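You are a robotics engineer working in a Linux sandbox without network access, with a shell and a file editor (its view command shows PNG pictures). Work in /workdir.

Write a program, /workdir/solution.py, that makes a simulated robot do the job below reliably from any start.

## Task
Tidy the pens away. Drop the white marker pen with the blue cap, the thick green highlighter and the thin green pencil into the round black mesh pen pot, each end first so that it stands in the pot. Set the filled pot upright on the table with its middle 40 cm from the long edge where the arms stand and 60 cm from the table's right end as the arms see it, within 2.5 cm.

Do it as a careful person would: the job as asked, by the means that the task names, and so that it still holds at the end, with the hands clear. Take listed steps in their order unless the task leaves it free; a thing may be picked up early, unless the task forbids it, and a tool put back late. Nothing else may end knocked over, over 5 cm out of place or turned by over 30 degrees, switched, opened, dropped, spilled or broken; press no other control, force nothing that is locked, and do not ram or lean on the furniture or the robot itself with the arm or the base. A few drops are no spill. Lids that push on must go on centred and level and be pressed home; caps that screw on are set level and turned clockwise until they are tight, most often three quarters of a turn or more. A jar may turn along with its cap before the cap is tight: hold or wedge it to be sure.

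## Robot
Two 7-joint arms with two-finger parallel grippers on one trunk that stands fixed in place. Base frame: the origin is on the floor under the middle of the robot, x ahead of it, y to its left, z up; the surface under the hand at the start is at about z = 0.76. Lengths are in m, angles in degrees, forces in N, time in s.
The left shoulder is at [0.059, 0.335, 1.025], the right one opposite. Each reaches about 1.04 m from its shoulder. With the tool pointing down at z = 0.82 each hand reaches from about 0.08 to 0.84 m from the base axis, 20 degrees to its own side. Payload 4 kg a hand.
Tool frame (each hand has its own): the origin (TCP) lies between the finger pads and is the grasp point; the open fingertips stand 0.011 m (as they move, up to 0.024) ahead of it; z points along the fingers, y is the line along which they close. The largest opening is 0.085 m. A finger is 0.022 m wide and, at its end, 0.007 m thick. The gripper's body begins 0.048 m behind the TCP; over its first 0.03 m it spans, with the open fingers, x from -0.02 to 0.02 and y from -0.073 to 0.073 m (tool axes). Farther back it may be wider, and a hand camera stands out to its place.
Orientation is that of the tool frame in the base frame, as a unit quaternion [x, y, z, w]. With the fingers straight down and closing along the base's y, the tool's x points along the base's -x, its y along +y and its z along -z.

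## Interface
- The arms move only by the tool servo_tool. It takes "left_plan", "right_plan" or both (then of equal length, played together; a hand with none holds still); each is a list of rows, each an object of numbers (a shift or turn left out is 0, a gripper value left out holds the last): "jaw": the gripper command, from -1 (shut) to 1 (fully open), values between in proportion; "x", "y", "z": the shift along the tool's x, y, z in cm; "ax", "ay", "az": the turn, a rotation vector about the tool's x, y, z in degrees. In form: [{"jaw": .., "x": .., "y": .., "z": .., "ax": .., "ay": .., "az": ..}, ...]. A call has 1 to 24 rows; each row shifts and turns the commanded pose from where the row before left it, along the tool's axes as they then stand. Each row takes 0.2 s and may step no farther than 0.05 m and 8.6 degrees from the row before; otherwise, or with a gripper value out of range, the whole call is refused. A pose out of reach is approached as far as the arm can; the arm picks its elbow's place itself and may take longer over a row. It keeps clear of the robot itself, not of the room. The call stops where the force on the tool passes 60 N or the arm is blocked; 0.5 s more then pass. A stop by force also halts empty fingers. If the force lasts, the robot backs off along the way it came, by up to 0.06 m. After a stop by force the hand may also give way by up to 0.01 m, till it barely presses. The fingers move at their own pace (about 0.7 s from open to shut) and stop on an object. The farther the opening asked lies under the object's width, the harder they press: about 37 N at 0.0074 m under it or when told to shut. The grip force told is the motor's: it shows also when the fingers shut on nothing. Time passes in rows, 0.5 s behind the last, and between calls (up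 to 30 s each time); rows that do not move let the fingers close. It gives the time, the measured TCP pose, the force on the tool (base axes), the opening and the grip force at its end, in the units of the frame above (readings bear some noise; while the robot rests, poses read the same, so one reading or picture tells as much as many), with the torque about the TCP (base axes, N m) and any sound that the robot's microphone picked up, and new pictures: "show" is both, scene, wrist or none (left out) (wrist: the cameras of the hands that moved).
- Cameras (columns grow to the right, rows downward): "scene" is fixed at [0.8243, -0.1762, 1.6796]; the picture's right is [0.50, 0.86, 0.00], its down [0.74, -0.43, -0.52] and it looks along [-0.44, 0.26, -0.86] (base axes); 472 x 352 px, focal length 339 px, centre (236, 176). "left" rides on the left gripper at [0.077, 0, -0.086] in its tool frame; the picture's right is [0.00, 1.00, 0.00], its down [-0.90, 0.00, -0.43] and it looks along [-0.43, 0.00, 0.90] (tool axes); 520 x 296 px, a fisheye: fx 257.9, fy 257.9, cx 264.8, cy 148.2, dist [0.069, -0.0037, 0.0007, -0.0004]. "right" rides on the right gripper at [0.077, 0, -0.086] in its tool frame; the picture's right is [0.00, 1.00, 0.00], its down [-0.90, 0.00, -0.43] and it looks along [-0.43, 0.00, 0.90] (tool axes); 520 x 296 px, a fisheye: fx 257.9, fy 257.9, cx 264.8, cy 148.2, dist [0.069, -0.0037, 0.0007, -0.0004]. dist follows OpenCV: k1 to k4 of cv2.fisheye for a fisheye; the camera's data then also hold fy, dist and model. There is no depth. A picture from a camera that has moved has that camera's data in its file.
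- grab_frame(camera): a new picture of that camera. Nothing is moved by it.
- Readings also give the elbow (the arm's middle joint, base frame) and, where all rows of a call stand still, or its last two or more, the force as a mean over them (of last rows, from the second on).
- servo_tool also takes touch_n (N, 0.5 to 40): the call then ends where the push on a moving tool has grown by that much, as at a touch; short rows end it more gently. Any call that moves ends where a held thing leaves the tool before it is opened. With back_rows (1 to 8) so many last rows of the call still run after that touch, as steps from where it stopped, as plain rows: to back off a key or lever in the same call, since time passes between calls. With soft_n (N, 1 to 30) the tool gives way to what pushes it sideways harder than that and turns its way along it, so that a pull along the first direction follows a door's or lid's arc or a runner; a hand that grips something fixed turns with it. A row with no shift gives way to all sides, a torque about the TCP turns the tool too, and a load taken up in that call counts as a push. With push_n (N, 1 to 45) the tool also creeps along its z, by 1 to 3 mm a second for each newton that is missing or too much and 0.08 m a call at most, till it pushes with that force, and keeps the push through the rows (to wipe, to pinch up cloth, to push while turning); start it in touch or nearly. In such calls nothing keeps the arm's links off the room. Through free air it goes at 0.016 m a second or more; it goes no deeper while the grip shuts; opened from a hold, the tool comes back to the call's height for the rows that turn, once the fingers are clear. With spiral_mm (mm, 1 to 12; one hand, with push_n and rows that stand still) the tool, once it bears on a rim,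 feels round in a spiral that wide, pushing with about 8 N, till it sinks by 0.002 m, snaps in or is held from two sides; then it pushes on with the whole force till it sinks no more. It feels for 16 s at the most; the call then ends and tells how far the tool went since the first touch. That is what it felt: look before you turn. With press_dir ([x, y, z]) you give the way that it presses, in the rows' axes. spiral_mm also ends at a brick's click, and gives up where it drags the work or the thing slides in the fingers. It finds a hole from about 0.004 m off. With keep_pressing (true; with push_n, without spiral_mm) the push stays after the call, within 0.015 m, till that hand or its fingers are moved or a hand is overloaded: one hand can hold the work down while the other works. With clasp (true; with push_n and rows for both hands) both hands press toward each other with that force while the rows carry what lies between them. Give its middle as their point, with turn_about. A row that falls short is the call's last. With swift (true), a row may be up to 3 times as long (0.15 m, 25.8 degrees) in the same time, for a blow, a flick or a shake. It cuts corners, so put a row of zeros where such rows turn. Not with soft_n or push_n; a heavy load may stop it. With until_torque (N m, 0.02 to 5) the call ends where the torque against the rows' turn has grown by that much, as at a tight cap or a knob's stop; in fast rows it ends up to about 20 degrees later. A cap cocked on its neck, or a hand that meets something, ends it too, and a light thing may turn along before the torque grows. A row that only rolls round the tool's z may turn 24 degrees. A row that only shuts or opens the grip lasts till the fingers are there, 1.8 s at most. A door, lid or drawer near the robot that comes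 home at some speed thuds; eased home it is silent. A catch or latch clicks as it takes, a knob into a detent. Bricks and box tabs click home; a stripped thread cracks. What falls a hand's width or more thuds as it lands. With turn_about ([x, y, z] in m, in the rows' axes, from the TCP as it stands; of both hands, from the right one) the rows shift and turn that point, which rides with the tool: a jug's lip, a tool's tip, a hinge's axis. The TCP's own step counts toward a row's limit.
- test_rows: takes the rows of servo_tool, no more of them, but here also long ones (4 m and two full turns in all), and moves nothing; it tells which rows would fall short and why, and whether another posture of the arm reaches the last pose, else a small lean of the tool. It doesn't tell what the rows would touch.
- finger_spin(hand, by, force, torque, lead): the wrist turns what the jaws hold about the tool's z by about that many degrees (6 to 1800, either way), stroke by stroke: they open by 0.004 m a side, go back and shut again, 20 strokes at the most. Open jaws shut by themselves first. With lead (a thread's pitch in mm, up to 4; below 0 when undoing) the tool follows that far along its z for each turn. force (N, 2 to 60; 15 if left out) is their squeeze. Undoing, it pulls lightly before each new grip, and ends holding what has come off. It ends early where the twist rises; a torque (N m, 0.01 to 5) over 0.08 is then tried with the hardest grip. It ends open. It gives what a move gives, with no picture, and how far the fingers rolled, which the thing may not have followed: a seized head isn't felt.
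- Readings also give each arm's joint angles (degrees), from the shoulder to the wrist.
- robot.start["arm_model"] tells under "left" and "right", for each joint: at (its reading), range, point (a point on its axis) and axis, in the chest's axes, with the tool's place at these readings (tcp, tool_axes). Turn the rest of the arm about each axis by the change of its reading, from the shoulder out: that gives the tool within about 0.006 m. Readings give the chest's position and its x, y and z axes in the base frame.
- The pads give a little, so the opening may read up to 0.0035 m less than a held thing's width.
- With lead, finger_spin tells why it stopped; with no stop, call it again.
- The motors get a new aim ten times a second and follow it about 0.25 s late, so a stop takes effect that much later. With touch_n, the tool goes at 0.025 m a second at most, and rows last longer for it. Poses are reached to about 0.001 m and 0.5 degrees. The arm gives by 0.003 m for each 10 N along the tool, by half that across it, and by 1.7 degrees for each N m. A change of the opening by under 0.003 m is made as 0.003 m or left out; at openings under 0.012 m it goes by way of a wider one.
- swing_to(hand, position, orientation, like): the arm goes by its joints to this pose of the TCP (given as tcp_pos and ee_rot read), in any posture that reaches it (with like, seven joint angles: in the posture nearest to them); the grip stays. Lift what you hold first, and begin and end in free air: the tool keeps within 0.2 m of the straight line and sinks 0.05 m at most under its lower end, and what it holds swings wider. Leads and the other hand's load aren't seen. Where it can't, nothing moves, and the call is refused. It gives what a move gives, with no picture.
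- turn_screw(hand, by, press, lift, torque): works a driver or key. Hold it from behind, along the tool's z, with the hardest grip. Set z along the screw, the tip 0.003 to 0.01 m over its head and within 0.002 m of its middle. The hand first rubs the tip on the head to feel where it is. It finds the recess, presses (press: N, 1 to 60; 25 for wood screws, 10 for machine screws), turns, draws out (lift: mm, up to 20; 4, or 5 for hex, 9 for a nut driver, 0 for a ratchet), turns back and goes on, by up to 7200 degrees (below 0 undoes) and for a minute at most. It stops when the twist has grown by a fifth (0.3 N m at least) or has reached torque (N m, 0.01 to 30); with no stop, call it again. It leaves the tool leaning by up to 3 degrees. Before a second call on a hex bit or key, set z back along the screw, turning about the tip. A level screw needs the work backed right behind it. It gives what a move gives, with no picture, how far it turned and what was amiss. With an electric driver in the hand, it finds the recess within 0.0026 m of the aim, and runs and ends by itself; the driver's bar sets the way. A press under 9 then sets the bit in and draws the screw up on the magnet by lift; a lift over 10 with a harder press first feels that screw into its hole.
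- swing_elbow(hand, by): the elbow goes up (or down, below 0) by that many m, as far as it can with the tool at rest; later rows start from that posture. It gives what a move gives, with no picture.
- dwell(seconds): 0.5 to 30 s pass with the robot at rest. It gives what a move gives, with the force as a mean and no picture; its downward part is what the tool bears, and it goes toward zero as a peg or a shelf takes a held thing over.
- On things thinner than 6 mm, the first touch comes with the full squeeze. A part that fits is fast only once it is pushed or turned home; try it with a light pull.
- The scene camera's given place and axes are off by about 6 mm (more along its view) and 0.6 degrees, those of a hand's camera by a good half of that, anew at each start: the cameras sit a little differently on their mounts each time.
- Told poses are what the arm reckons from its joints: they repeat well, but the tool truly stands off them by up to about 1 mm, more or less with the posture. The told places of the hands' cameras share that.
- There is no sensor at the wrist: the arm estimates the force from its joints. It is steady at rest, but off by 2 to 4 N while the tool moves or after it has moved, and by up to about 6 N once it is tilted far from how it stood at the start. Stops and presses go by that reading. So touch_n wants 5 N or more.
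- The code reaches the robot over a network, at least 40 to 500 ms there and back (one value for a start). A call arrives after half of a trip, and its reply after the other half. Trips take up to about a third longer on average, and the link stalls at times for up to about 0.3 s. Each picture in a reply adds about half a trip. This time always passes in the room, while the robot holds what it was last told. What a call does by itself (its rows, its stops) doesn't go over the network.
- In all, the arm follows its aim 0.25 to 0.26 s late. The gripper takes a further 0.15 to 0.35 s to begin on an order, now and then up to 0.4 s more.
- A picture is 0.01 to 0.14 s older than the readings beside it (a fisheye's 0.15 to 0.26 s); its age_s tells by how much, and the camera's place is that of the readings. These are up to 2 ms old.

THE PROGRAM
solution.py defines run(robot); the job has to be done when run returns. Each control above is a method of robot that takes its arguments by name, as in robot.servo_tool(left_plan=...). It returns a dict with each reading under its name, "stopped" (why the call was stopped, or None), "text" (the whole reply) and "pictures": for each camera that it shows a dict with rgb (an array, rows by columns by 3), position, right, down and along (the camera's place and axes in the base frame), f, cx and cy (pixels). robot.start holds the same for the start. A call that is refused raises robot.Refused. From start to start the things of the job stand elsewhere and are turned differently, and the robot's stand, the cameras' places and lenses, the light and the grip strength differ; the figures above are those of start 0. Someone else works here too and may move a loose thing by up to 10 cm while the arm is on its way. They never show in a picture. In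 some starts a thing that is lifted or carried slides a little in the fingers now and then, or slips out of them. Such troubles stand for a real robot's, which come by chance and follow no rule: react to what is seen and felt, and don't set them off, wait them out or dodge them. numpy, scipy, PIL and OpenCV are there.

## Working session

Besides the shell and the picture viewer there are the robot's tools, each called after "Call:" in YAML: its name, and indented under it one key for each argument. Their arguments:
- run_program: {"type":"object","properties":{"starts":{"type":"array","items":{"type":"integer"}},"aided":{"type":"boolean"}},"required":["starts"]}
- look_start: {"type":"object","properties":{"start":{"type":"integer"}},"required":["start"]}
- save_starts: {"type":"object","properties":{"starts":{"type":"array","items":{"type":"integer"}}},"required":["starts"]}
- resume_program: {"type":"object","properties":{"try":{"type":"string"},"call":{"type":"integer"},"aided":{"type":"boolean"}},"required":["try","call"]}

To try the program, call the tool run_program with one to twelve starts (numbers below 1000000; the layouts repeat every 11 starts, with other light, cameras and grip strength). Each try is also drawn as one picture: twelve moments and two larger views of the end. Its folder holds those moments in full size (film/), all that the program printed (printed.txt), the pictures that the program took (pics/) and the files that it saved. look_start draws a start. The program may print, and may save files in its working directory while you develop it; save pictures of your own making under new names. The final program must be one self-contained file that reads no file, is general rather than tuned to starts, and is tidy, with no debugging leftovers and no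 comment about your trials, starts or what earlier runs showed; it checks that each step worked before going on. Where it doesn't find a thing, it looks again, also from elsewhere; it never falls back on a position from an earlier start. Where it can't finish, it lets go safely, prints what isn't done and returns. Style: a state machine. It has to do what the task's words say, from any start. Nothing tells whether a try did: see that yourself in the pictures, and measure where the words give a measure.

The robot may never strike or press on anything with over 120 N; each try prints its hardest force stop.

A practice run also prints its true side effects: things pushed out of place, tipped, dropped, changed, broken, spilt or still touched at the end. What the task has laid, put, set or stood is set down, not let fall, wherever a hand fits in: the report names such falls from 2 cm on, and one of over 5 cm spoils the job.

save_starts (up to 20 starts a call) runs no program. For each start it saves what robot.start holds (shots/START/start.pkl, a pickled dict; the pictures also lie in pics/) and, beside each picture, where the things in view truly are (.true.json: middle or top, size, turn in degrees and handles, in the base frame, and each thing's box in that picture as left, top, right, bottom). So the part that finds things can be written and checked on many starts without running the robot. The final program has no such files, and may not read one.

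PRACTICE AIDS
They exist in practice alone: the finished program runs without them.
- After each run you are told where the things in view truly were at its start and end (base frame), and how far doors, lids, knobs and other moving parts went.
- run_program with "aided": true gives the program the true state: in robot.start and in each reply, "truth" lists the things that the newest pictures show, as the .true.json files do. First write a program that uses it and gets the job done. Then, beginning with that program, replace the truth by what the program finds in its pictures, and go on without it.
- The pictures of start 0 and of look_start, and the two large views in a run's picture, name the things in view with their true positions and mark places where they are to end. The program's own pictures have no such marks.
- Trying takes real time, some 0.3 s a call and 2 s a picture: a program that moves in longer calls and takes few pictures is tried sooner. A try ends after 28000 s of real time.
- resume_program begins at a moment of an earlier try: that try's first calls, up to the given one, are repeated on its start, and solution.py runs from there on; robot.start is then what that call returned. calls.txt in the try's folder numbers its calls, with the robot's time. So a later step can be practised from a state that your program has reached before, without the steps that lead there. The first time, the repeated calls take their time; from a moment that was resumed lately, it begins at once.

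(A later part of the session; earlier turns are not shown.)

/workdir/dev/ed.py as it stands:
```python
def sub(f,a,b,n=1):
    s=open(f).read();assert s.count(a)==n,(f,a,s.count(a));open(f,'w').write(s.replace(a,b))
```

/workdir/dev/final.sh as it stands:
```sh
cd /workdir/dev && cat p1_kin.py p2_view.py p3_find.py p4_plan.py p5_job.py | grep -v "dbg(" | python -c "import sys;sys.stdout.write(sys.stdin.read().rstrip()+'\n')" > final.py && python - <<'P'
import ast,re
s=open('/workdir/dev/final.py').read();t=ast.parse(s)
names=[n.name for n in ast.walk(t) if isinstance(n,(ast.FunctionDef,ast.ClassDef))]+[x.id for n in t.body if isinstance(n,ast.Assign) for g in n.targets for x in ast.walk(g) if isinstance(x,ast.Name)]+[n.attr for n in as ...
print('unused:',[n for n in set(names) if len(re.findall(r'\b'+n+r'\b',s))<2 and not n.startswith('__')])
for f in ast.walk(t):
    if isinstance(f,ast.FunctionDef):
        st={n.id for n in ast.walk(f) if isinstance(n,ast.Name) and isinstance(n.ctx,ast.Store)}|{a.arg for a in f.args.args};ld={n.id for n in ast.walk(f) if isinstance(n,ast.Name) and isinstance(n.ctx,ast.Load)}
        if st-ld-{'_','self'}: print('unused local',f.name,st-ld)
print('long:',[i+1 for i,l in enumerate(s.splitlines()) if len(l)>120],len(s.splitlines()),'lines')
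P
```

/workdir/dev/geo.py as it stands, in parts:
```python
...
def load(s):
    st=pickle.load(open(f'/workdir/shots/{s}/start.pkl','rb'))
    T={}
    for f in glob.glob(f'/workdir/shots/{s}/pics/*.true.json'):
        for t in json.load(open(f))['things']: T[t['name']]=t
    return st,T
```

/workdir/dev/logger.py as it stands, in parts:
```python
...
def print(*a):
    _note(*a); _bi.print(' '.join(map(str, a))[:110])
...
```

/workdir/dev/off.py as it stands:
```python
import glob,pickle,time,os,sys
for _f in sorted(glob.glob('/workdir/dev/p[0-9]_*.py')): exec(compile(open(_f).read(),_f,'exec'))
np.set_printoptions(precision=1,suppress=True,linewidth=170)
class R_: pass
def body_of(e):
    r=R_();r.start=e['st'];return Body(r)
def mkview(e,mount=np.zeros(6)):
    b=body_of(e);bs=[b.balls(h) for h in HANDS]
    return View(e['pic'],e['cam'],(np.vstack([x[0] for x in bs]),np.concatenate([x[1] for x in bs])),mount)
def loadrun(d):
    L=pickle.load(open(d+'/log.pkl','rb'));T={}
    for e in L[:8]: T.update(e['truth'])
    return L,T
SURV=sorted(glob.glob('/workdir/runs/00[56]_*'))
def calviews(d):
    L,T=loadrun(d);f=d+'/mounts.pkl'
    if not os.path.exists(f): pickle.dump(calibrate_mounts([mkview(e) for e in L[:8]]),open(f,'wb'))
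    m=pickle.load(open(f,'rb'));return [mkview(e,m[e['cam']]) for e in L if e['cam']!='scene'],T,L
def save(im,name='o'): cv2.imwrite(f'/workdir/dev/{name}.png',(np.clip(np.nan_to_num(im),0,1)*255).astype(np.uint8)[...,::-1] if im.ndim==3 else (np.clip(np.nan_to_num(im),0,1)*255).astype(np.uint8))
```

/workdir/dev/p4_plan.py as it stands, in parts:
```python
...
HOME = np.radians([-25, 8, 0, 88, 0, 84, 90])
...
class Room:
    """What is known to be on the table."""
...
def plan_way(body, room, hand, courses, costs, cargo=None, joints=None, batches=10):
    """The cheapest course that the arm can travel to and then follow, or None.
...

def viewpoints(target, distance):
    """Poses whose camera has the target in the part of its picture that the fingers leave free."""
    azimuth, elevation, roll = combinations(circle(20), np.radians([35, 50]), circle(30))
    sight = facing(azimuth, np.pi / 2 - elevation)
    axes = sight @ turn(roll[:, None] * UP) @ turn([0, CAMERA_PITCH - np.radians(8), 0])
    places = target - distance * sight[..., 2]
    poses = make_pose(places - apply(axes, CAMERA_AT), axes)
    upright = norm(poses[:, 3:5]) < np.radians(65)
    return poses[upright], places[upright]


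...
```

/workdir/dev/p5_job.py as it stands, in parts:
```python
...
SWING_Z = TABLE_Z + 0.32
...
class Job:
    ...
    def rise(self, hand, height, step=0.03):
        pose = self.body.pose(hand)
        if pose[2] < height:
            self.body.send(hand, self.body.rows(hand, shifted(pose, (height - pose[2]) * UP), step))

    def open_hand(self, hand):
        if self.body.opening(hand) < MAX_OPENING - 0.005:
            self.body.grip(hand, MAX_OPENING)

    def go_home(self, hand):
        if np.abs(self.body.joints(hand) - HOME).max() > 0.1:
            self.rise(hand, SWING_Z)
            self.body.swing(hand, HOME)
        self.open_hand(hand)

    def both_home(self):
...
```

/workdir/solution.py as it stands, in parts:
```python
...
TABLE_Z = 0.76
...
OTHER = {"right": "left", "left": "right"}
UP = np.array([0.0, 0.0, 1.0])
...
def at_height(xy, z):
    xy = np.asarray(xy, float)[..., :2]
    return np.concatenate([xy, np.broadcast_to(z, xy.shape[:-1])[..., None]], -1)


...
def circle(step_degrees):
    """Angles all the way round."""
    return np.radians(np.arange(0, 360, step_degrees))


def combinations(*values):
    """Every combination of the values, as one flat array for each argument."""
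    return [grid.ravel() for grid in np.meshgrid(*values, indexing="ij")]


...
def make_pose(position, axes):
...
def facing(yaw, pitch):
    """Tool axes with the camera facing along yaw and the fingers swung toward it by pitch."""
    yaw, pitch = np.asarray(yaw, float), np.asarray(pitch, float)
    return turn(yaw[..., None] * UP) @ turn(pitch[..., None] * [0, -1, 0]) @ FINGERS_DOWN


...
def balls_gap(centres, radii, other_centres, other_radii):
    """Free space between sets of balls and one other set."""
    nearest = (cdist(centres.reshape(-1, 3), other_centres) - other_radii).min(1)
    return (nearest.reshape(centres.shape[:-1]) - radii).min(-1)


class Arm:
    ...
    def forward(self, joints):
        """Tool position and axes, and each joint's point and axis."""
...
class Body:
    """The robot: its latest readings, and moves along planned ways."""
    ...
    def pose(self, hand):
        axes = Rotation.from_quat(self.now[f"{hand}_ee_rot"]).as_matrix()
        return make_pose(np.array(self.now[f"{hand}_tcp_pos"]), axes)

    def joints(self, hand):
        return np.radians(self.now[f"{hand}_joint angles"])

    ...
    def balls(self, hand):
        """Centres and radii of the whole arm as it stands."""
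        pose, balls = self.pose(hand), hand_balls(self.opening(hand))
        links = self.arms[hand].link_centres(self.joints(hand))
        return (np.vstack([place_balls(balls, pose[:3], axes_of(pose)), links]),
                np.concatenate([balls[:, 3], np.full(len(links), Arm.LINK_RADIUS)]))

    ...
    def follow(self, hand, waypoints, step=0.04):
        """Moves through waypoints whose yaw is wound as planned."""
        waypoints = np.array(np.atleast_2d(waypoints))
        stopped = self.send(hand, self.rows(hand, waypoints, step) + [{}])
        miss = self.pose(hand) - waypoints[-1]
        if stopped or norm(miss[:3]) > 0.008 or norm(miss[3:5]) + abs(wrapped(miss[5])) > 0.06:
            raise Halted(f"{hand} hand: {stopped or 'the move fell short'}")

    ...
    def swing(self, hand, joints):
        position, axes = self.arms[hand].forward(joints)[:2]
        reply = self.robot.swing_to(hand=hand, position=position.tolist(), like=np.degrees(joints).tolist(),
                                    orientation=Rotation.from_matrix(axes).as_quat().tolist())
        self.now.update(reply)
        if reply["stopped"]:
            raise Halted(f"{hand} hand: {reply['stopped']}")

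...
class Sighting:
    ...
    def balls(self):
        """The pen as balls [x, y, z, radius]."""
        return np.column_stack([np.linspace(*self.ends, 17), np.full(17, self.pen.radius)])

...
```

Call:
run_program:
  starts: [1001,1002,1003,1004,1005,1006]

```text
start 1001: the program ran to its end; ended at 549 s after 248 calls; force stops 0; side effects: none; picture: runs/019_start1001/film.png
truly, at the start (base frame, m): marker pen middle [0.321, 0.157, 0.769], turned 9.0 degrees; pen pot middle [0.344, 0.057, 0.809], turned 129.0 degrees; highlighter middle [0.632, -0.117, 0.768], turned 167.0 degrees; pencil middle [0.475, 0.121, 0.764], turned 105.0 degrees; craft table top [0.645, 0.25, 0.76], turned -90.0 degrees; ink roller middle [0.567, -0.22, 0.767], turned -90.0 degrees; eraser middle [0.32, -0.26, 0.766], turned -90.0 degrees; blending tool for blue ink middle [0.603, 0.144, 0.773], turned -84.0 degrees; white card with a blue corner middle [0.589, 0.226, 0.761], its own corners [[0.52, 0.281, 0.76], [0.519, 0.173, 0.76], [0.659, 0.172, 0.76], [0.659, 0.28, 0.76]], 100% lying open; blue foam pad middle [0.642, 0.149, 0.779], turned -84.0 degrees; rubber roller middle [0.635, -0.22, 0.776], turned to 1.8 degrees (shut 0.0, open 360.0); craft heat tool middle [0.596, -0.335, 0.785], turned -90.0 degrees; heat tool switch middle [0.655, -0.336, 0.815], turned to -12.0 degrees (shut -12.0, open 12.0); blue ink pad middle [0.595, 0.358, 0.768], turned -59.0 degrees
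truly, at the end (base frame, m): marker pen middle [0.624, -0.069, 0.832], turned -14.0 degrees; pen pot middle [0.623, -0.045, 0.809], turned 125.0 degrees; highlighter middle [0.598, -0.035, 0.825], turned -134.0 degrees; pencil middle [0.634, -0.056, 0.835], turned 128.0 degrees; craft table top [0.645, 0.25, 0.76], turned -90.0 degrees; embosser lever middle [0.567, -0.54, 0.875], turned to -0.0 degrees (shut 0.0, open 33.0); embosser die middle [0.61, -0.54, 0.783], slid to -0.0 (shut 0.0, open 0.008); seal embosser middle [0.587, -0.54, 0.803], turned -90.0 degrees; blank white card middle [0.575, 0.575, 0.761], its own corners [[0.503, 0.625, 0.76], [0.508, 0.517, 0.76], [0.648, 0.525, 0.76], [0.642, 0.632, 0.76]], 100% lying open; blue ink pad middle [0.595, 0.358, 0.768], turned -59.0 degrees; craft heat tool middle [0.596, -0.335, 0.785], turned -90.0 degrees; eraser middle [0.32, -0.26, 0.766], turned -90.0 degrees; heat tool switch middle [0.655, -0.336, 0.815], turned to -12.0 degrees (shut -12.0, open 12.0); cream card middle [0.57, 0.715, 0.761], its own corners [[0.502, 0.771, 0.76], [0.498, 0.663, 0.76], [0.638, 0.658, 0.76], [0.642, 0.766, 0.76]], 100% lying open; blue ink pad lid middle [0.684, 0.401, 0.767], turned -64.0 degrees
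truly, parts that move: rubber roller turns from 0 (shut) to 360 (open) degrees: 1.8 at the start, 1.8 to 1.8 on the way, 1.8 at the end; heat tool switch turns from -12 (shut) to 12 (open) degrees: -12 at the start, -12 to -12 on the way, -12 at the end; embosser lever turns from 0 (shut) to 33 (open) degrees: -0 at the start, -0 to -0 on the way, -0 at the end; embosser die slides from 0 (shut) to 8 (open) mm: -0 at the start, -0 to -0 on the way, -0 at the end; mister trigger turns from 0 (shut) to 22 (open) degrees: -0 at the start, -0 to -0 on the way, -0 at the end
grasp_pen: left hand: stopped in row 7 (left hand): the held thing left the tool; the commanded pose is now the measured one
carry_pen: left hand: stopped in row 12 (left hand): the held thing left the tool; the commanded pose is now the measured one
Done: the three pens stand in the pot, and the pot is on its spot.

start 1002: the program ran to its end; ended at 436 s after 197 calls; force stops 0; side effects: none; picture: runs/019_start1002/film.png
truly, at the start (base frame, m): marker pen middle [0.314, -0.04, 0.769], turned -78.0 degrees; pen pot middle [0.418, -0.165, 0.809], turned -27.0 degrees; highlighter middle [0.434, -0.05, 0.768], turned 43.0 degrees; pencil middle [0.472, 0.311, 0.764], turned -87.0 degrees; craft table top [0.645, 0.2, 0.76], turned -90.0 degrees; blending tool for blue ink middle [0.603, 0.094, 0.773], turned -84.0 degrees; white card with a blue corner middle [0.589, 0.176, 0.761], its own corners [[0.52, 0.231, 0.76], [0.519, 0.123, 0.76], [0.659, 0.122, 0.76], [0.659, 0.23, 0.76]], 100% lying open; blue foam pad middle [0.642, 0.099, 0.779], turned -84.0 degrees; blue ink pad middle [0.595, 0.308, 0.768], turned -59.0 degrees; eraser middle [0.32, -0.31,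 0.766], turned -90.0 degrees
truly, at the end (base frame, m): marker pen middle [0.622, -0.12, 0.831], turned 93.0 degrees; pen pot middle [0.621, -0.099, 0.809], turned -27.0 degrees; highlighter middle [0.638, -0.107, 0.825], turned -115.0 degrees; pencil middle [0.625, -0.083, 0.836], turned 64.0 degrees; craft table top [0.645, 0.2, 0.76], turned -90.0 degrees; embosser lever middle [0.567, -0.59, 0.875], turned to -0.0 degrees (shut 0.0, open 33.0); eraser middle [0.32, -0.31, 0.766], turned -90.0 degrees; craft heat tool middle [0.596, -0.385, 0.785], turned -90.0 degrees; embosser die middle [0.61, -0.59, 0.783], slid to -0.0 (shut 0.0, open 0.008); seal embosser middle [0.587, -0.59, 0.803], turned -90.0 degrees; heat tool switch middle [0.655, -0.386, 0.815], turned to -12.0 degrees (shut -12.0, open 12.0); blue ink pad middle [0.595, 0.308, 0.768], turned -59.0 degrees; ink roller middle [0.567, -0.27, 0.767], turned -90.0 degrees
truly, parts that move: embosser lever turns from 0 (shut) to 33 (open) degrees: -0 at the start, -0 to -0 on the way, -0 at the end; embosser die slides from 0 (shut) to 8 (open) mm: -0 at the start, -0 to -0 on the way, -0 at the end; heat tool switch turns from -12 (shut) to 12 (open) degrees: -12 at the start, -12 to -12 on the way, -12 at the end; rubber roller turns from 0 (shut) to 360 (open) degrees: 1.8 at the start, 1.8 to 1.8 on the way, 1.8 at the end
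grasp_pen: the marker is no longer where it was
Done: the three pens stand in the pot, and the pot is on its spot.

start 1003: the program ran to its end; ended at 569 s after 227 calls; force stops 0; side effects: none; picture: runs/019_start1003/film.png
truly, at the start (base frame, m): marker pen middle [0.359, -0.177, 0.769], turned 32.0 degrees; pen pot middle [0.638, -0.094, 0.809], turned -106.0 degrees; highlighter middle [0.747, -0.069, 0.768], turned 81.0 degrees; pencil middle [0.346, 0.226, 0.764], turned 96.0 degrees; craft table top [0.695, 0.15, 0.76], turned -90.0 degrees; white card with a blue corner middle [0.639, 0.126, 0.761], its own corners [[0.57, 0.181, 0.76], [0.569, 0.073, 0.76], [0.709, 0.072, 0.76], [0.709, 0.18, 0.76]], 100% lying open; blending tool for blue ink middle [0.653, 0.044, 0.773], turned -84.0 degrees; eraser middle [0.37, -0.36, 0.766], turned -90.0 degrees; blue foam pad middle [0.692, 0.049, 0.779], turned -84.0 degrees; blue ink pad middle [0.645, 0.258, 0.768], turned -59.0 degrees; ink roller middle [0.617, -0.32, 0.767], turned -90.0 degrees
truly, at the end (base frame, m): marker pen middle [0.69, -0.14, 0.831], turned 93.0 degrees; pen pot middle [0.67, -0.149, 0.809], turned -106.0 degrees; highlighter middle [0.683, -0.157, 0.823], turned -162.0 degrees; pencil middle [0.671, -0.165, 0.835], turned 116.0 degrees; craft table top [0.695, 0.15, 0.76], turned -90.0 degrees; embosser lever middle [0.617, -0.64, 0.875], turned to -0.0 degrees (shut 0.0, open 33.0); eraser middle [0.37, -0.36, 0.766], turned -90.0 degrees; blank white card middle [0.625, 0.475, 0.761], its own corners [[0.553, 0.525, 0.76], [0.558, 0.417, 0.76], [0.698, 0.425, 0.76], [0.692, 0.532, 0.76]], 100% lying open; craft heat tool middle [0.646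, -0.435, 0.785], turned -90.0 degrees; heat tool switch middle [0.705, -0.436, 0.815], turned to -12.0 degrees (shut -12.0, open 12.0); ink roller middle [0.617, -0.32, 0.767], turned -90.0 degrees; cream card middle [0.62, 0.615, 0.761], its own corners [[0.552, 0.671, 0.76], [0.548, 0.563, 0.76], [0.688, 0.558, 0.76], [0.692, 0.666, 0.76]], 100% lying open; embosser die middle [0.66, -0.64, 0.783], slid to -0.0 (shut 0.0, open 0.008); seal embosser middle [0.637, -0.64, 0.803], turned -90.0 degrees
truly, parts that move: embosser lever turns from 0 (shut) to 33 (open) degrees: -0 at the start, -0 to -0 on the way, -0 at the end; heat tool switch turns from -12 (shut) to 12 (open) degrees: -12 at the start, -12 to -12 on the way, -12 at the end; embosser die slides from 0 (shut) to 8 (open) mm: -0 at the start, -0 to -0 on the way, -0 at the end; rubber roller turns from 0 (shut) to 360 (open) degrees: 1.8 at the start, 1.8 to 1.8 on the way, 1.8 at the end
The marker has moved.
carry_pot: it found no way there; nothing moved
Done: the three pens stand in the pot, and the pot is on its spot.

start 1004: the program ran to its end; ended at 387 s after 165 calls; force stops 0; side effects: none; picture: runs/019_start1004/film.png
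truly, at the start (base frame, m): marker pen middle [0.297, -0.133, 0.769], turned 145.0 degrees; pen pot middle [0.426, -0.301, 0.809], turned 111.0 degrees; highlighter middle [0.661, -0.131, 0.768], turned 31.0 degrees; pencil middle [0.305, 0.289, 0.764], turned 91.0 degrees; craft table top [0.645, 0.2, 0.76], turned -90.0 degrees; ink roller middle [0.567, -0.27, 0.767], turned -90.0 degrees; eraser middle [0.32, -0.31, 0.766], turned -90.0 degrees; craft heat tool middle [0.596, -0.385, 0.785], turned -90.0 degrees; heat tool switch middle [0.655, -0.386, 0.815], turned to -12.0 degrees (shut -12.0, open 12.0); rubber roller middle [0.635, -0.27, 0.776], turned to 1.8 degrees (shut 0.0, open 360.0); embosser lever middle [0.567, -0.59, 0.875], turned to -0.0 degrees (shut 0.0, open 33.0); embosser die middle [0.61, -0.59, 0.783], slid to -0.0 (shut 0.0, open 0.008); seal embosser middle [0.587, -0.59, 0.803], turned -90.0 degrees
truly, at the end (base frame, m): marker pen middle [0.634, -0.087, 0.832], turned -13.0 degrees; pen pot middle [0.62, -0.102, 0.809], turned 60.0 degrees; highlighter middle [0.613, -0.085, 0.825], turned -90.0 degrees; pencil middle [0.62, -0.119, 0.836], turned 121.0 degrees; craft table top [0.645, 0.2, 0.76], turned -90.0 degrees; embosser lever middle [0.567, -0.59, 0.875], turned to -0.0 degrees (shut 0.0, open 33.0); blank white card middle [0.575, 0.525, 0.761], its own corners [[0.503, 0.575, 0.76], [0.508, 0.467, 0.76], [0.648, 0.475, 0.76], [0.642, 0.582, 0.76]], 100% lying open; eraser middle [0.32, -0.31, 0.766], turned -90.0 degrees; craft heat tool middle [0.596, -0.385, 0.785], turned -90.0 degrees; embosser die middle [0.61, -0.59, 0.783], slid to -0.0 (shut 0.0, open 0.008); seal embosser middle [0.587, -0.59, 0.803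], turned -90.0 degrees; heat tool switch middle [0.655, -0.386, 0.815], turned to -12.0 degrees (shut -12.0, open 12.0); cream card middle [0.57, 0.665, 0.761], its own corners [[0.502, 0.721, 0.76], [0.498, 0.613, 0.76], [0.638, 0.608, 0.76], [0.642, 0.716, 0.76]], 100% lying open; blue ink pad middle [0.595, 0.308, 0.768], turned -59.0 degrees; ink roller middle [0.567, -0.27, 0.767], turned -90.0 degrees
truly, parts that move: heat tool switch turns from -12 (shut) to 12 (open) degrees: -12 at the start, -12 to -12 on the way, -12 at the end; rubber roller turns from 0 (shut) to 360 (open) degrees: 1.8 at the start, 1.8 to 1.8 on the way, 1.8 at the end; embosser lever turns from 0 (shut) to 33 (open) degrees: -0 at the start, -0 to -0 on the way, -0 at the end; embosser die slides from 0 (shut) to 8 (open) mm: -0 at the start, -0 to -0 on the way, -0 at the end
Done: the three pens stand in the pot, and the pot is on its spot.

start 1005: the program ran to its end; ended at 385 s after 166 calls; force stops 0; side effects: none; picture: runs/019_start1005/film.png
truly, at the start (base frame, m): marker pen middle [0.257, -0.098, 0.769], turned 104.0 degrees; pen pot middle [0.526, -0.166, 0.809], turned -26.0 degrees; highlighter middle [0.477, 0.216, 0.768], turned 88.0 degrees; pencil middle [0.294, 0.198, 0.764], turned 1.0 degrees; craft table top [0.645, 0.2, 0.76], turned -90.0 degrees; white card with a blue corner middle [0.589, 0.176, 0.761], its own corners [[0.52, 0.231, 0.76], [0.519, 0.123, 0.76], [0.659, 0.122, 0.76], [0.659, 0.23, 0.76]], 100% lying open; blending tool for blue ink middle [0.603, 0.094, 0.773], turned -84.0 degrees; blue foam pad middle [0.642, 0.099, 0.779], turned -84.0 degrees; blue ink pad middle [0.595, 0.308, 0.768],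 turned -59.0 degrees; ink roller middle [0.567, -0.27, 0.767], turned -90.0 degrees; eraser middle [0.32, -0.31, 0.766], turned -90.0 degrees; rubber roller middle [0.635, -0.27, 0.776], turned to 1.8 degrees (shut 0.0, open 360.0); heat tool switch middle [0.655, -0.386, 0.815], turned to -12.0 degrees (shut -12.0, open 12.0); craft heat tool middle [0.596, -0.385, 0.785], turned -90.0 degrees; blue ink pad lid middle [0.684, 0.351, 0.767], turned -64.0 degrees
truly, at the end (base frame, m): marker pen middle [0.635, -0.103, 0.831], turned 1.0 degrees; pen pot middle [0.62, -0.098, 0.809], turned 75.0 degrees; highlighter middle [0.608, -0.115, 0.825], turned -62.0 degrees; pencil middle [0.614, -0.124, 0.841], turned -157.0 degrees; craft table top [0.645, 0.2, 0.76], turned -90.0 degrees; embosser lever middle [0.567, -0.59, 0.875], turned to -0.0 degrees (shut 0.0, open 33.0); eraser middle [0.32, -0.31, 0.766], turned -90.0 degrees; blank white card middle [0.575, 0.525, 0.761], its own corners [[0.503, 0.575, 0.76], [0.508, 0.467, 0.76], [0.648, 0.475, 0.76], [0.642, 0.582, 0.76]], 100% lying open; craft heat tool middle [0.596, -0.385, 0.785], turned -90.0 degrees; embosser die middle [0.61, -0.59, 0.783], slid to -0.0 (shut 0.0, open 0.008); seal embosser middle [0.587, -0.59, 0.803], turned -90.0 degrees; heat tool switch middle [0.655, -0.386, 0.815], turned to -12.0 degrees (shut -12.0, open 12.0); cream card middle [0.57, 0.665, 0.761], its own corners [[0.502, 0.721, 0.76], [0.498, 0.613, 0.76], [0.638, 0.608, 0.76], [0.642, 0.716, 0.76]], 100% lying open; blue ink pad middle [0.595, 0.308, 0.768], turned -59.0 degrees; ink roller middle [0.567, -0.27, 0.767], turned -90.0 degrees
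truly, parts that move: rubber roller turns from 0 (shut) to 360 (open) degrees: 1.8 at the start, 1.8 to 1.8 on the way, 1.8 at the end; heat tool switch turns from -12 (shut) to 12 (open) degrees: -12 at the start, -12 to -12 on the way, -12 at the end; embosser lever turns from 0 (shut) to 33 (open) degrees: -0 at the start, -0 to -0 on the way, -0 at the end; embosser die slides from 0 (shut) to 8 (open) mm: -0 at the start, -0 to -0 on the way, -0 at the end
Done: the three pens stand in the pot, and the pot is on its spot.

start 1006: the program ran to its end; ended at 704 s after 264 calls; force stops 0; side effects: none; picture: runs/019_start1006/film.png
truly, at the start (base frame, m): marker pen middle [0.517, 0.051, 0.769], turned -175.0 degrees; pen pot middle [0.7, -0.042, 0.809], turned -179.0 degrees; highlighter middle [0.734, -0.217, 0.768], turned -46.0 degrees; pencil middle [0.369, 0.186, 0.764], turned 28.0 degrees; craft table top [0.695, 0.15, 0.76], turned -90.0 degrees; white card with a blue corner middle [0.639, 0.126, 0.761], its own corners [[0.57, 0.181, 0.76], [0.569, 0.073, 0.76], [0.709, 0.072, 0.76], [0.709, 0.18, 0.76]], 100% lying open; eraser middle [0.37, -0.36, 0.766], turned -90.0 degrees; blending tool for blue ink middle [0.653, 0.044, 0.773], turned -84.0 degrees; blue ink pad middle [0.645, 0.258, 0.768], turned -59.0 degrees; blue foam pad middle [0.692, 0.049, 0.779], turned -84.0 degrees; ink roller middle [0.617, -0.32, 0.767], turned -90.0 degrees
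truly, at the end (base frame, m): marker pen middle [0.682, -0.131, 0.831], turned 65.0 degrees; pen pot middle [0.668, -0.151, 0.809], turned -179.0 degrees; highlighter middle [0.694, -0.155, 0.825], turned 107.0 degrees; pencil middle [0.675, -0.166, 0.836], turned -62.0 degrees; craft table top [0.695, 0.15, 0.76], turned -90.0 degrees; embosser lever middle [0.617, -0.64, 0.875], turned to -0.0 degrees (shut 0.0, open 33.0); eraser middle [0.37, -0.36, 0.766], turned -90.0 degrees; blank white card middle [0.625, 0.475, 0.761], its own corners [[0.553, 0.525, 0.76], [0.558, 0.417, 0.76], [0.698, 0.425, 0.76], [0.692, 0.532, 0.76]], 100% lying open; craft heat tool middle [0.646, -0.435, 0.785], turned -90.0 degrees; heat tool switch middle [0.705, -0.436, 0.815], turned to -12.0 degrees (shut -12.0, open 12.0); ink roller middle [0.617, -0.32, 0.767], turned -90.0 degrees; cream card middle [0.62, 0.615, 0.761], its own corners [[0.552, 0.671, 0.76], [0.548, 0.563, 0.76], [0.688, 0.558, 0.76], [0.692, 0.666, 0.76]], 100% lying open; embosser die middle [0.66, -0.64, 0.783], slid to -0.0 (shut 0.0, open 0.008); seal embosser middle [0.637, -0.64, 0.803], turned -90.0 degrees
truly, parts that move: embosser lever turns from 0 (shut) to 33 (open) degrees: -0 at the start, -0 to -0 on the way, -0 at the end; heat tool switch turns from -12 (shut) to 12 (open) degrees: -12 at the start, -12 to -12 on the way, -12 at the end; embosser die slides from 0 (shut) to 8 (open) mm: -0 at the start, -0 to -0 on the way, -0 at the end; rubber roller turns from 0 (shut) to 360 (open) degrees: 1.8 at the start, 1.8 to 1.8 on the way, 1.8 at the end
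grasp_pen: right hand: stopped in row 8 (right hand): the held thing left the tool; the commanded pose is now the measured one
carry_pen: right hand: stopped in row 4 (right hand): the held thing left the tool; the commanded pose is now the measured one
Done: the three pens stand in the pot, and the pot is on its spot.
```

```bash
cd /workdir && ls runs/019_start1003 runs/019_start1003/film && grep -n -i -B7 -A4 "refus\|no way" runs/019_start1003/calls.txt | cut -c1-260 | head -40; ls runs/019_start1003/pics | tail -32 | tr '\n' ' '
```

```text
runs/019_start1003:
calls.txt
film
film.png
pics
printed.txt
solution.py

runs/019_start1003/film:
00_0s.png
01_31s.png
02_61s.png
03_82s.png
04_114s.png
05_149s.png
06_195s.png
07_248s.png
08_321s.png
09_378s.png
10_482s.png
11_569s.png
205_right.json 205_right.png 207_right.json 207_right.png 210_right.json 210_right.png 215_left.json 215_left.png 217_left.json 217_left.png 219_left.json 219_left.png 222_left.json 222_left.png 227_right.json 227_right.png 230_right.json 230_right.png 236_left.json 236_left.png 240_right.json 240_right.png 245_left.json 245_left.png 246_right.json 246_right.png 258_right.json 258_right.png 261_right.json 261_right.png 265_left.json 265_left.png 
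```

View /workdir/runs/019_start1003/film.png

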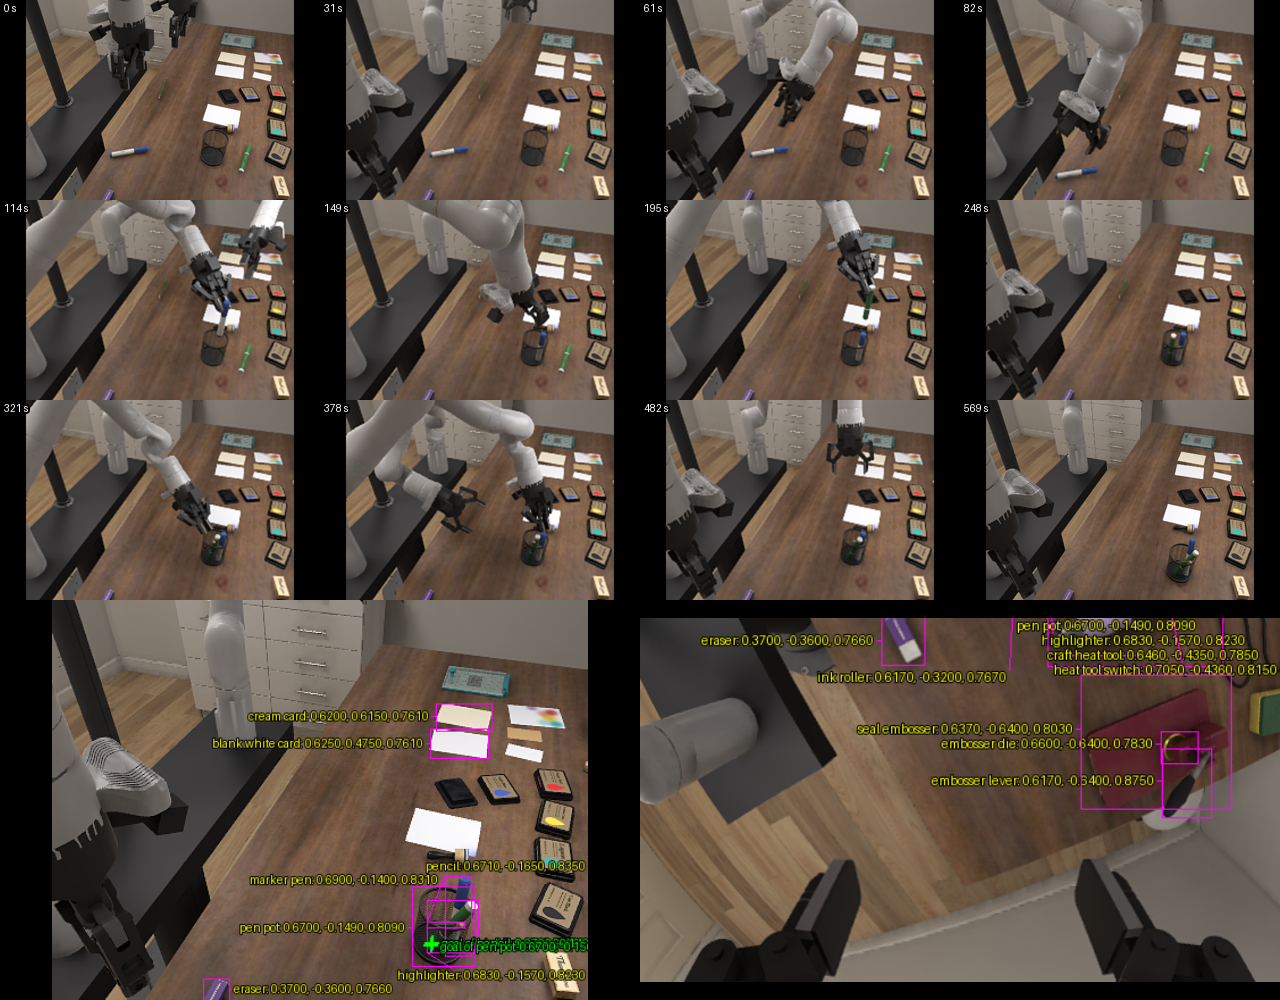

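```bash
cd /workdir/dev && cp ../solution.py good_v1.txt && python - <<'P'
from ed import sub
sub('p5_job.py','''    def go_home(self, hand):
        if np.abs(self.body.joints(hand) - HOME).max() > 0.1:
            self.rise(hand, SWING_Z)
            self.body.swing(hand, HOME)
        self.open_hand(hand)
''','''    def at_home(self, hand):
        return np.abs(self.body.joints(hand) - HOME).max() < 0.1

    def go_home(self, hand):
        """Swings the arm to its rest posture. While the other arm is out, it first draws back to its own side."""
        if not self.at_home(hand):
            way = None if self.at_home(OTHER[hand]) else plan_retreat(self.body, self.room, hand)
            if way:
                self.body.follow(hand, way.travel)
            self.rise(hand, SWING_Z)
            self.body.swing(hand, HOME)
        self.open_hand(hand)
''')
sub('p4_plan.py','''def viewpoints(''','''def plan_retreat(body, room, hand):
    """A way to where the hand rests, however it ends up turned, or None."""
    yaw, nearer = combinations(circle(30), [0.0, 0.1])
    places = body.arms[hand].forward(HOME)[0] - np.outer(nearer, [1, 0, 0])
    return plan_way(body, room, hand, make_pose(places, facing(yaw, 0 * yaw))[:, None], np.zeros(len(yaw)))


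def viewpoints(''')
P
cat > t23.py <<'P'
exec(open('/workdir/dev/off.py').read())
res=[]
for d in sorted(glob.glob('/workdir/runs/018*')+glob.glob('/workdir/runs/017*')):
    L,T=loadrun(d);tr=dict(T);out=[]
    for i,e in enumerate(L):
        tr.update(e['truth']);tag=e['tag'].split()[0];prev=[x['tag'].split()[0] for x in L[max(0,i-2):i]]
        if not((tag=='insert_pen' and prev==[tag]*2) or (tag=='grasp_pot' and prev[-1]==tag and prev[0]!=tag)): continue
        b=body_of(e);h=e['cam'];r=Room();r.pot=at_height(tr['pen pot']['centre'],TABLE_Z);t0=time.time();w=plan_retreat(b,r,h);dt=time.time()-t0
        c,rad=b.balls(h);o=b.balls(OTHER[h]);up=max(0,SWING_Z-b.pose(h)[2])
        blind=min(balls_gap(c[:-7]+s*up*UP,rad[:-7],*o) for s in np.linspace(0,1,8))
        out.append('%s now %d rise %d %s'%(tag[:3],1000*balls_gap(c,rad,*o),1000*blind,'%.1f'%w.cost if w else 'NONE'))
    print(d[-7:],' | '.join(out),flush=True)
print(b.arms['right'].forward(HOME)[0]*100,b.arms['left'].forward(HOME)[0]*100,dt)
import pickle
for f in sorted(glob.glob('/workdir/shots/*/start.pkl'))[:14]:
    r_=R_();r_.start=pickle.load(open(f,'rb'));b=Body(r_);w=plan_retreat(b,Room(),'right');print(round(w.cost,1) if w else None,end=' ')
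P
timeout 570 python t23.py
```

```text
start21 ins now 136 rise 136 0.1 | ins now 156 rise 156 0.1 | ins now 110 rise 154 0.1 | gra now 110 rise 110 0.1
start26 ins now 77 rise 77 0.2 | ins now 154 rise 154 0.1 | gra now 111 rise 95 0.4
start27 ins now 141 rise 141 0.1 | ins now 168 rise 168 0.1 | ins now 164 rise 164 0.1 | gra now 101 rise 101 0.3
start28 ins now 138 rise 138 0.3 | ins now 151 rise 151 0.2 | ins now 155 rise 155 0.2 | gra now 117 rise 111 0.4
start29 ins now 136 rise 136 0.3 | ins now 172 rise 172 0.2 | ins now 86 rise 118 0.1 | gra now 97 rise 88 0.2
start30 ins now 86 rise 129 0.1 | ins now 121 rise 121 0.2 | ins now 179 rise 179 0.3 | gra now 113 rise 112 0.2
start31 ins now 148 rise 148 0.1 | ins now 171 rise 171 0.1 | ins now 73 rise 149 0.1 | gra now 111 rise 99 0.1
start32 ins now 146 rise 146 0.1 | ins now 120 rise 134 0.1 | ins now 152 rise 152 0.1 | gra now 83 rise 83 0.2
start33 ins now 133 rise 133 0.1 | ins now 163 rise 163 0.1 | ins now 148 rise 148 0.1 | gra now 89 rise 75 0.1
start34 ins now 164 rise 164 0.2 | ins now 86 rise 160 0.1 | ins now 140 rise 140 0.3 | gra now 93 rise 93 0.2
start35 ins now 144 rise 144 0.2 | ins now 157 rise 157 0.1 | gra now 138 rise 67 0.8
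start36 ins now 76 rise 72 0.4 | ins now 35 rise 145 0.6 | ins now 113 rise 113 0.3 | gra now 112 rise 112 0.2
[ 39.7 -48.6 109.9] [ 39.7  48.6 109.9] 0.07870888710021973
0.2 0.1 0.1 0.1 0.1 0.1 0.1 0.1 0.1 0.1 0.1 0.1 0.1 0.1 
```

```bash
cd /workdir/dev && python - <<'P'
from ed import sub
sub('p4_plan.py','''    yaw, nearer = combinations(circle(30), [0.0, 0.1])
    places = body.arms[hand].forward(HOME)[0] - np.outer(nearer, [1, 0, 0])
    return plan_way(body, room, hand, make_pose(places, facing(yaw, 0 * yaw))[:, None], np.zeros(len(yaw)))
''','''    poses = np.array([[*body.arms[hand].forward(HOME)[0], 0, 0, yaw] for yaw in circle(30)])
    return plan_way(body, room, hand, poses[:, None], np.zeros(len(poses)))
''')
P
timeout 500 python t23.py | grep -c NONE; bash final.sh && cp final.py ../solution.py && md5sum ../solution.py
```

```text
0
unused: []
long: [] 1503 lines
d4eaec934f035cd731159a285bb6ea72  ../solution.py
```

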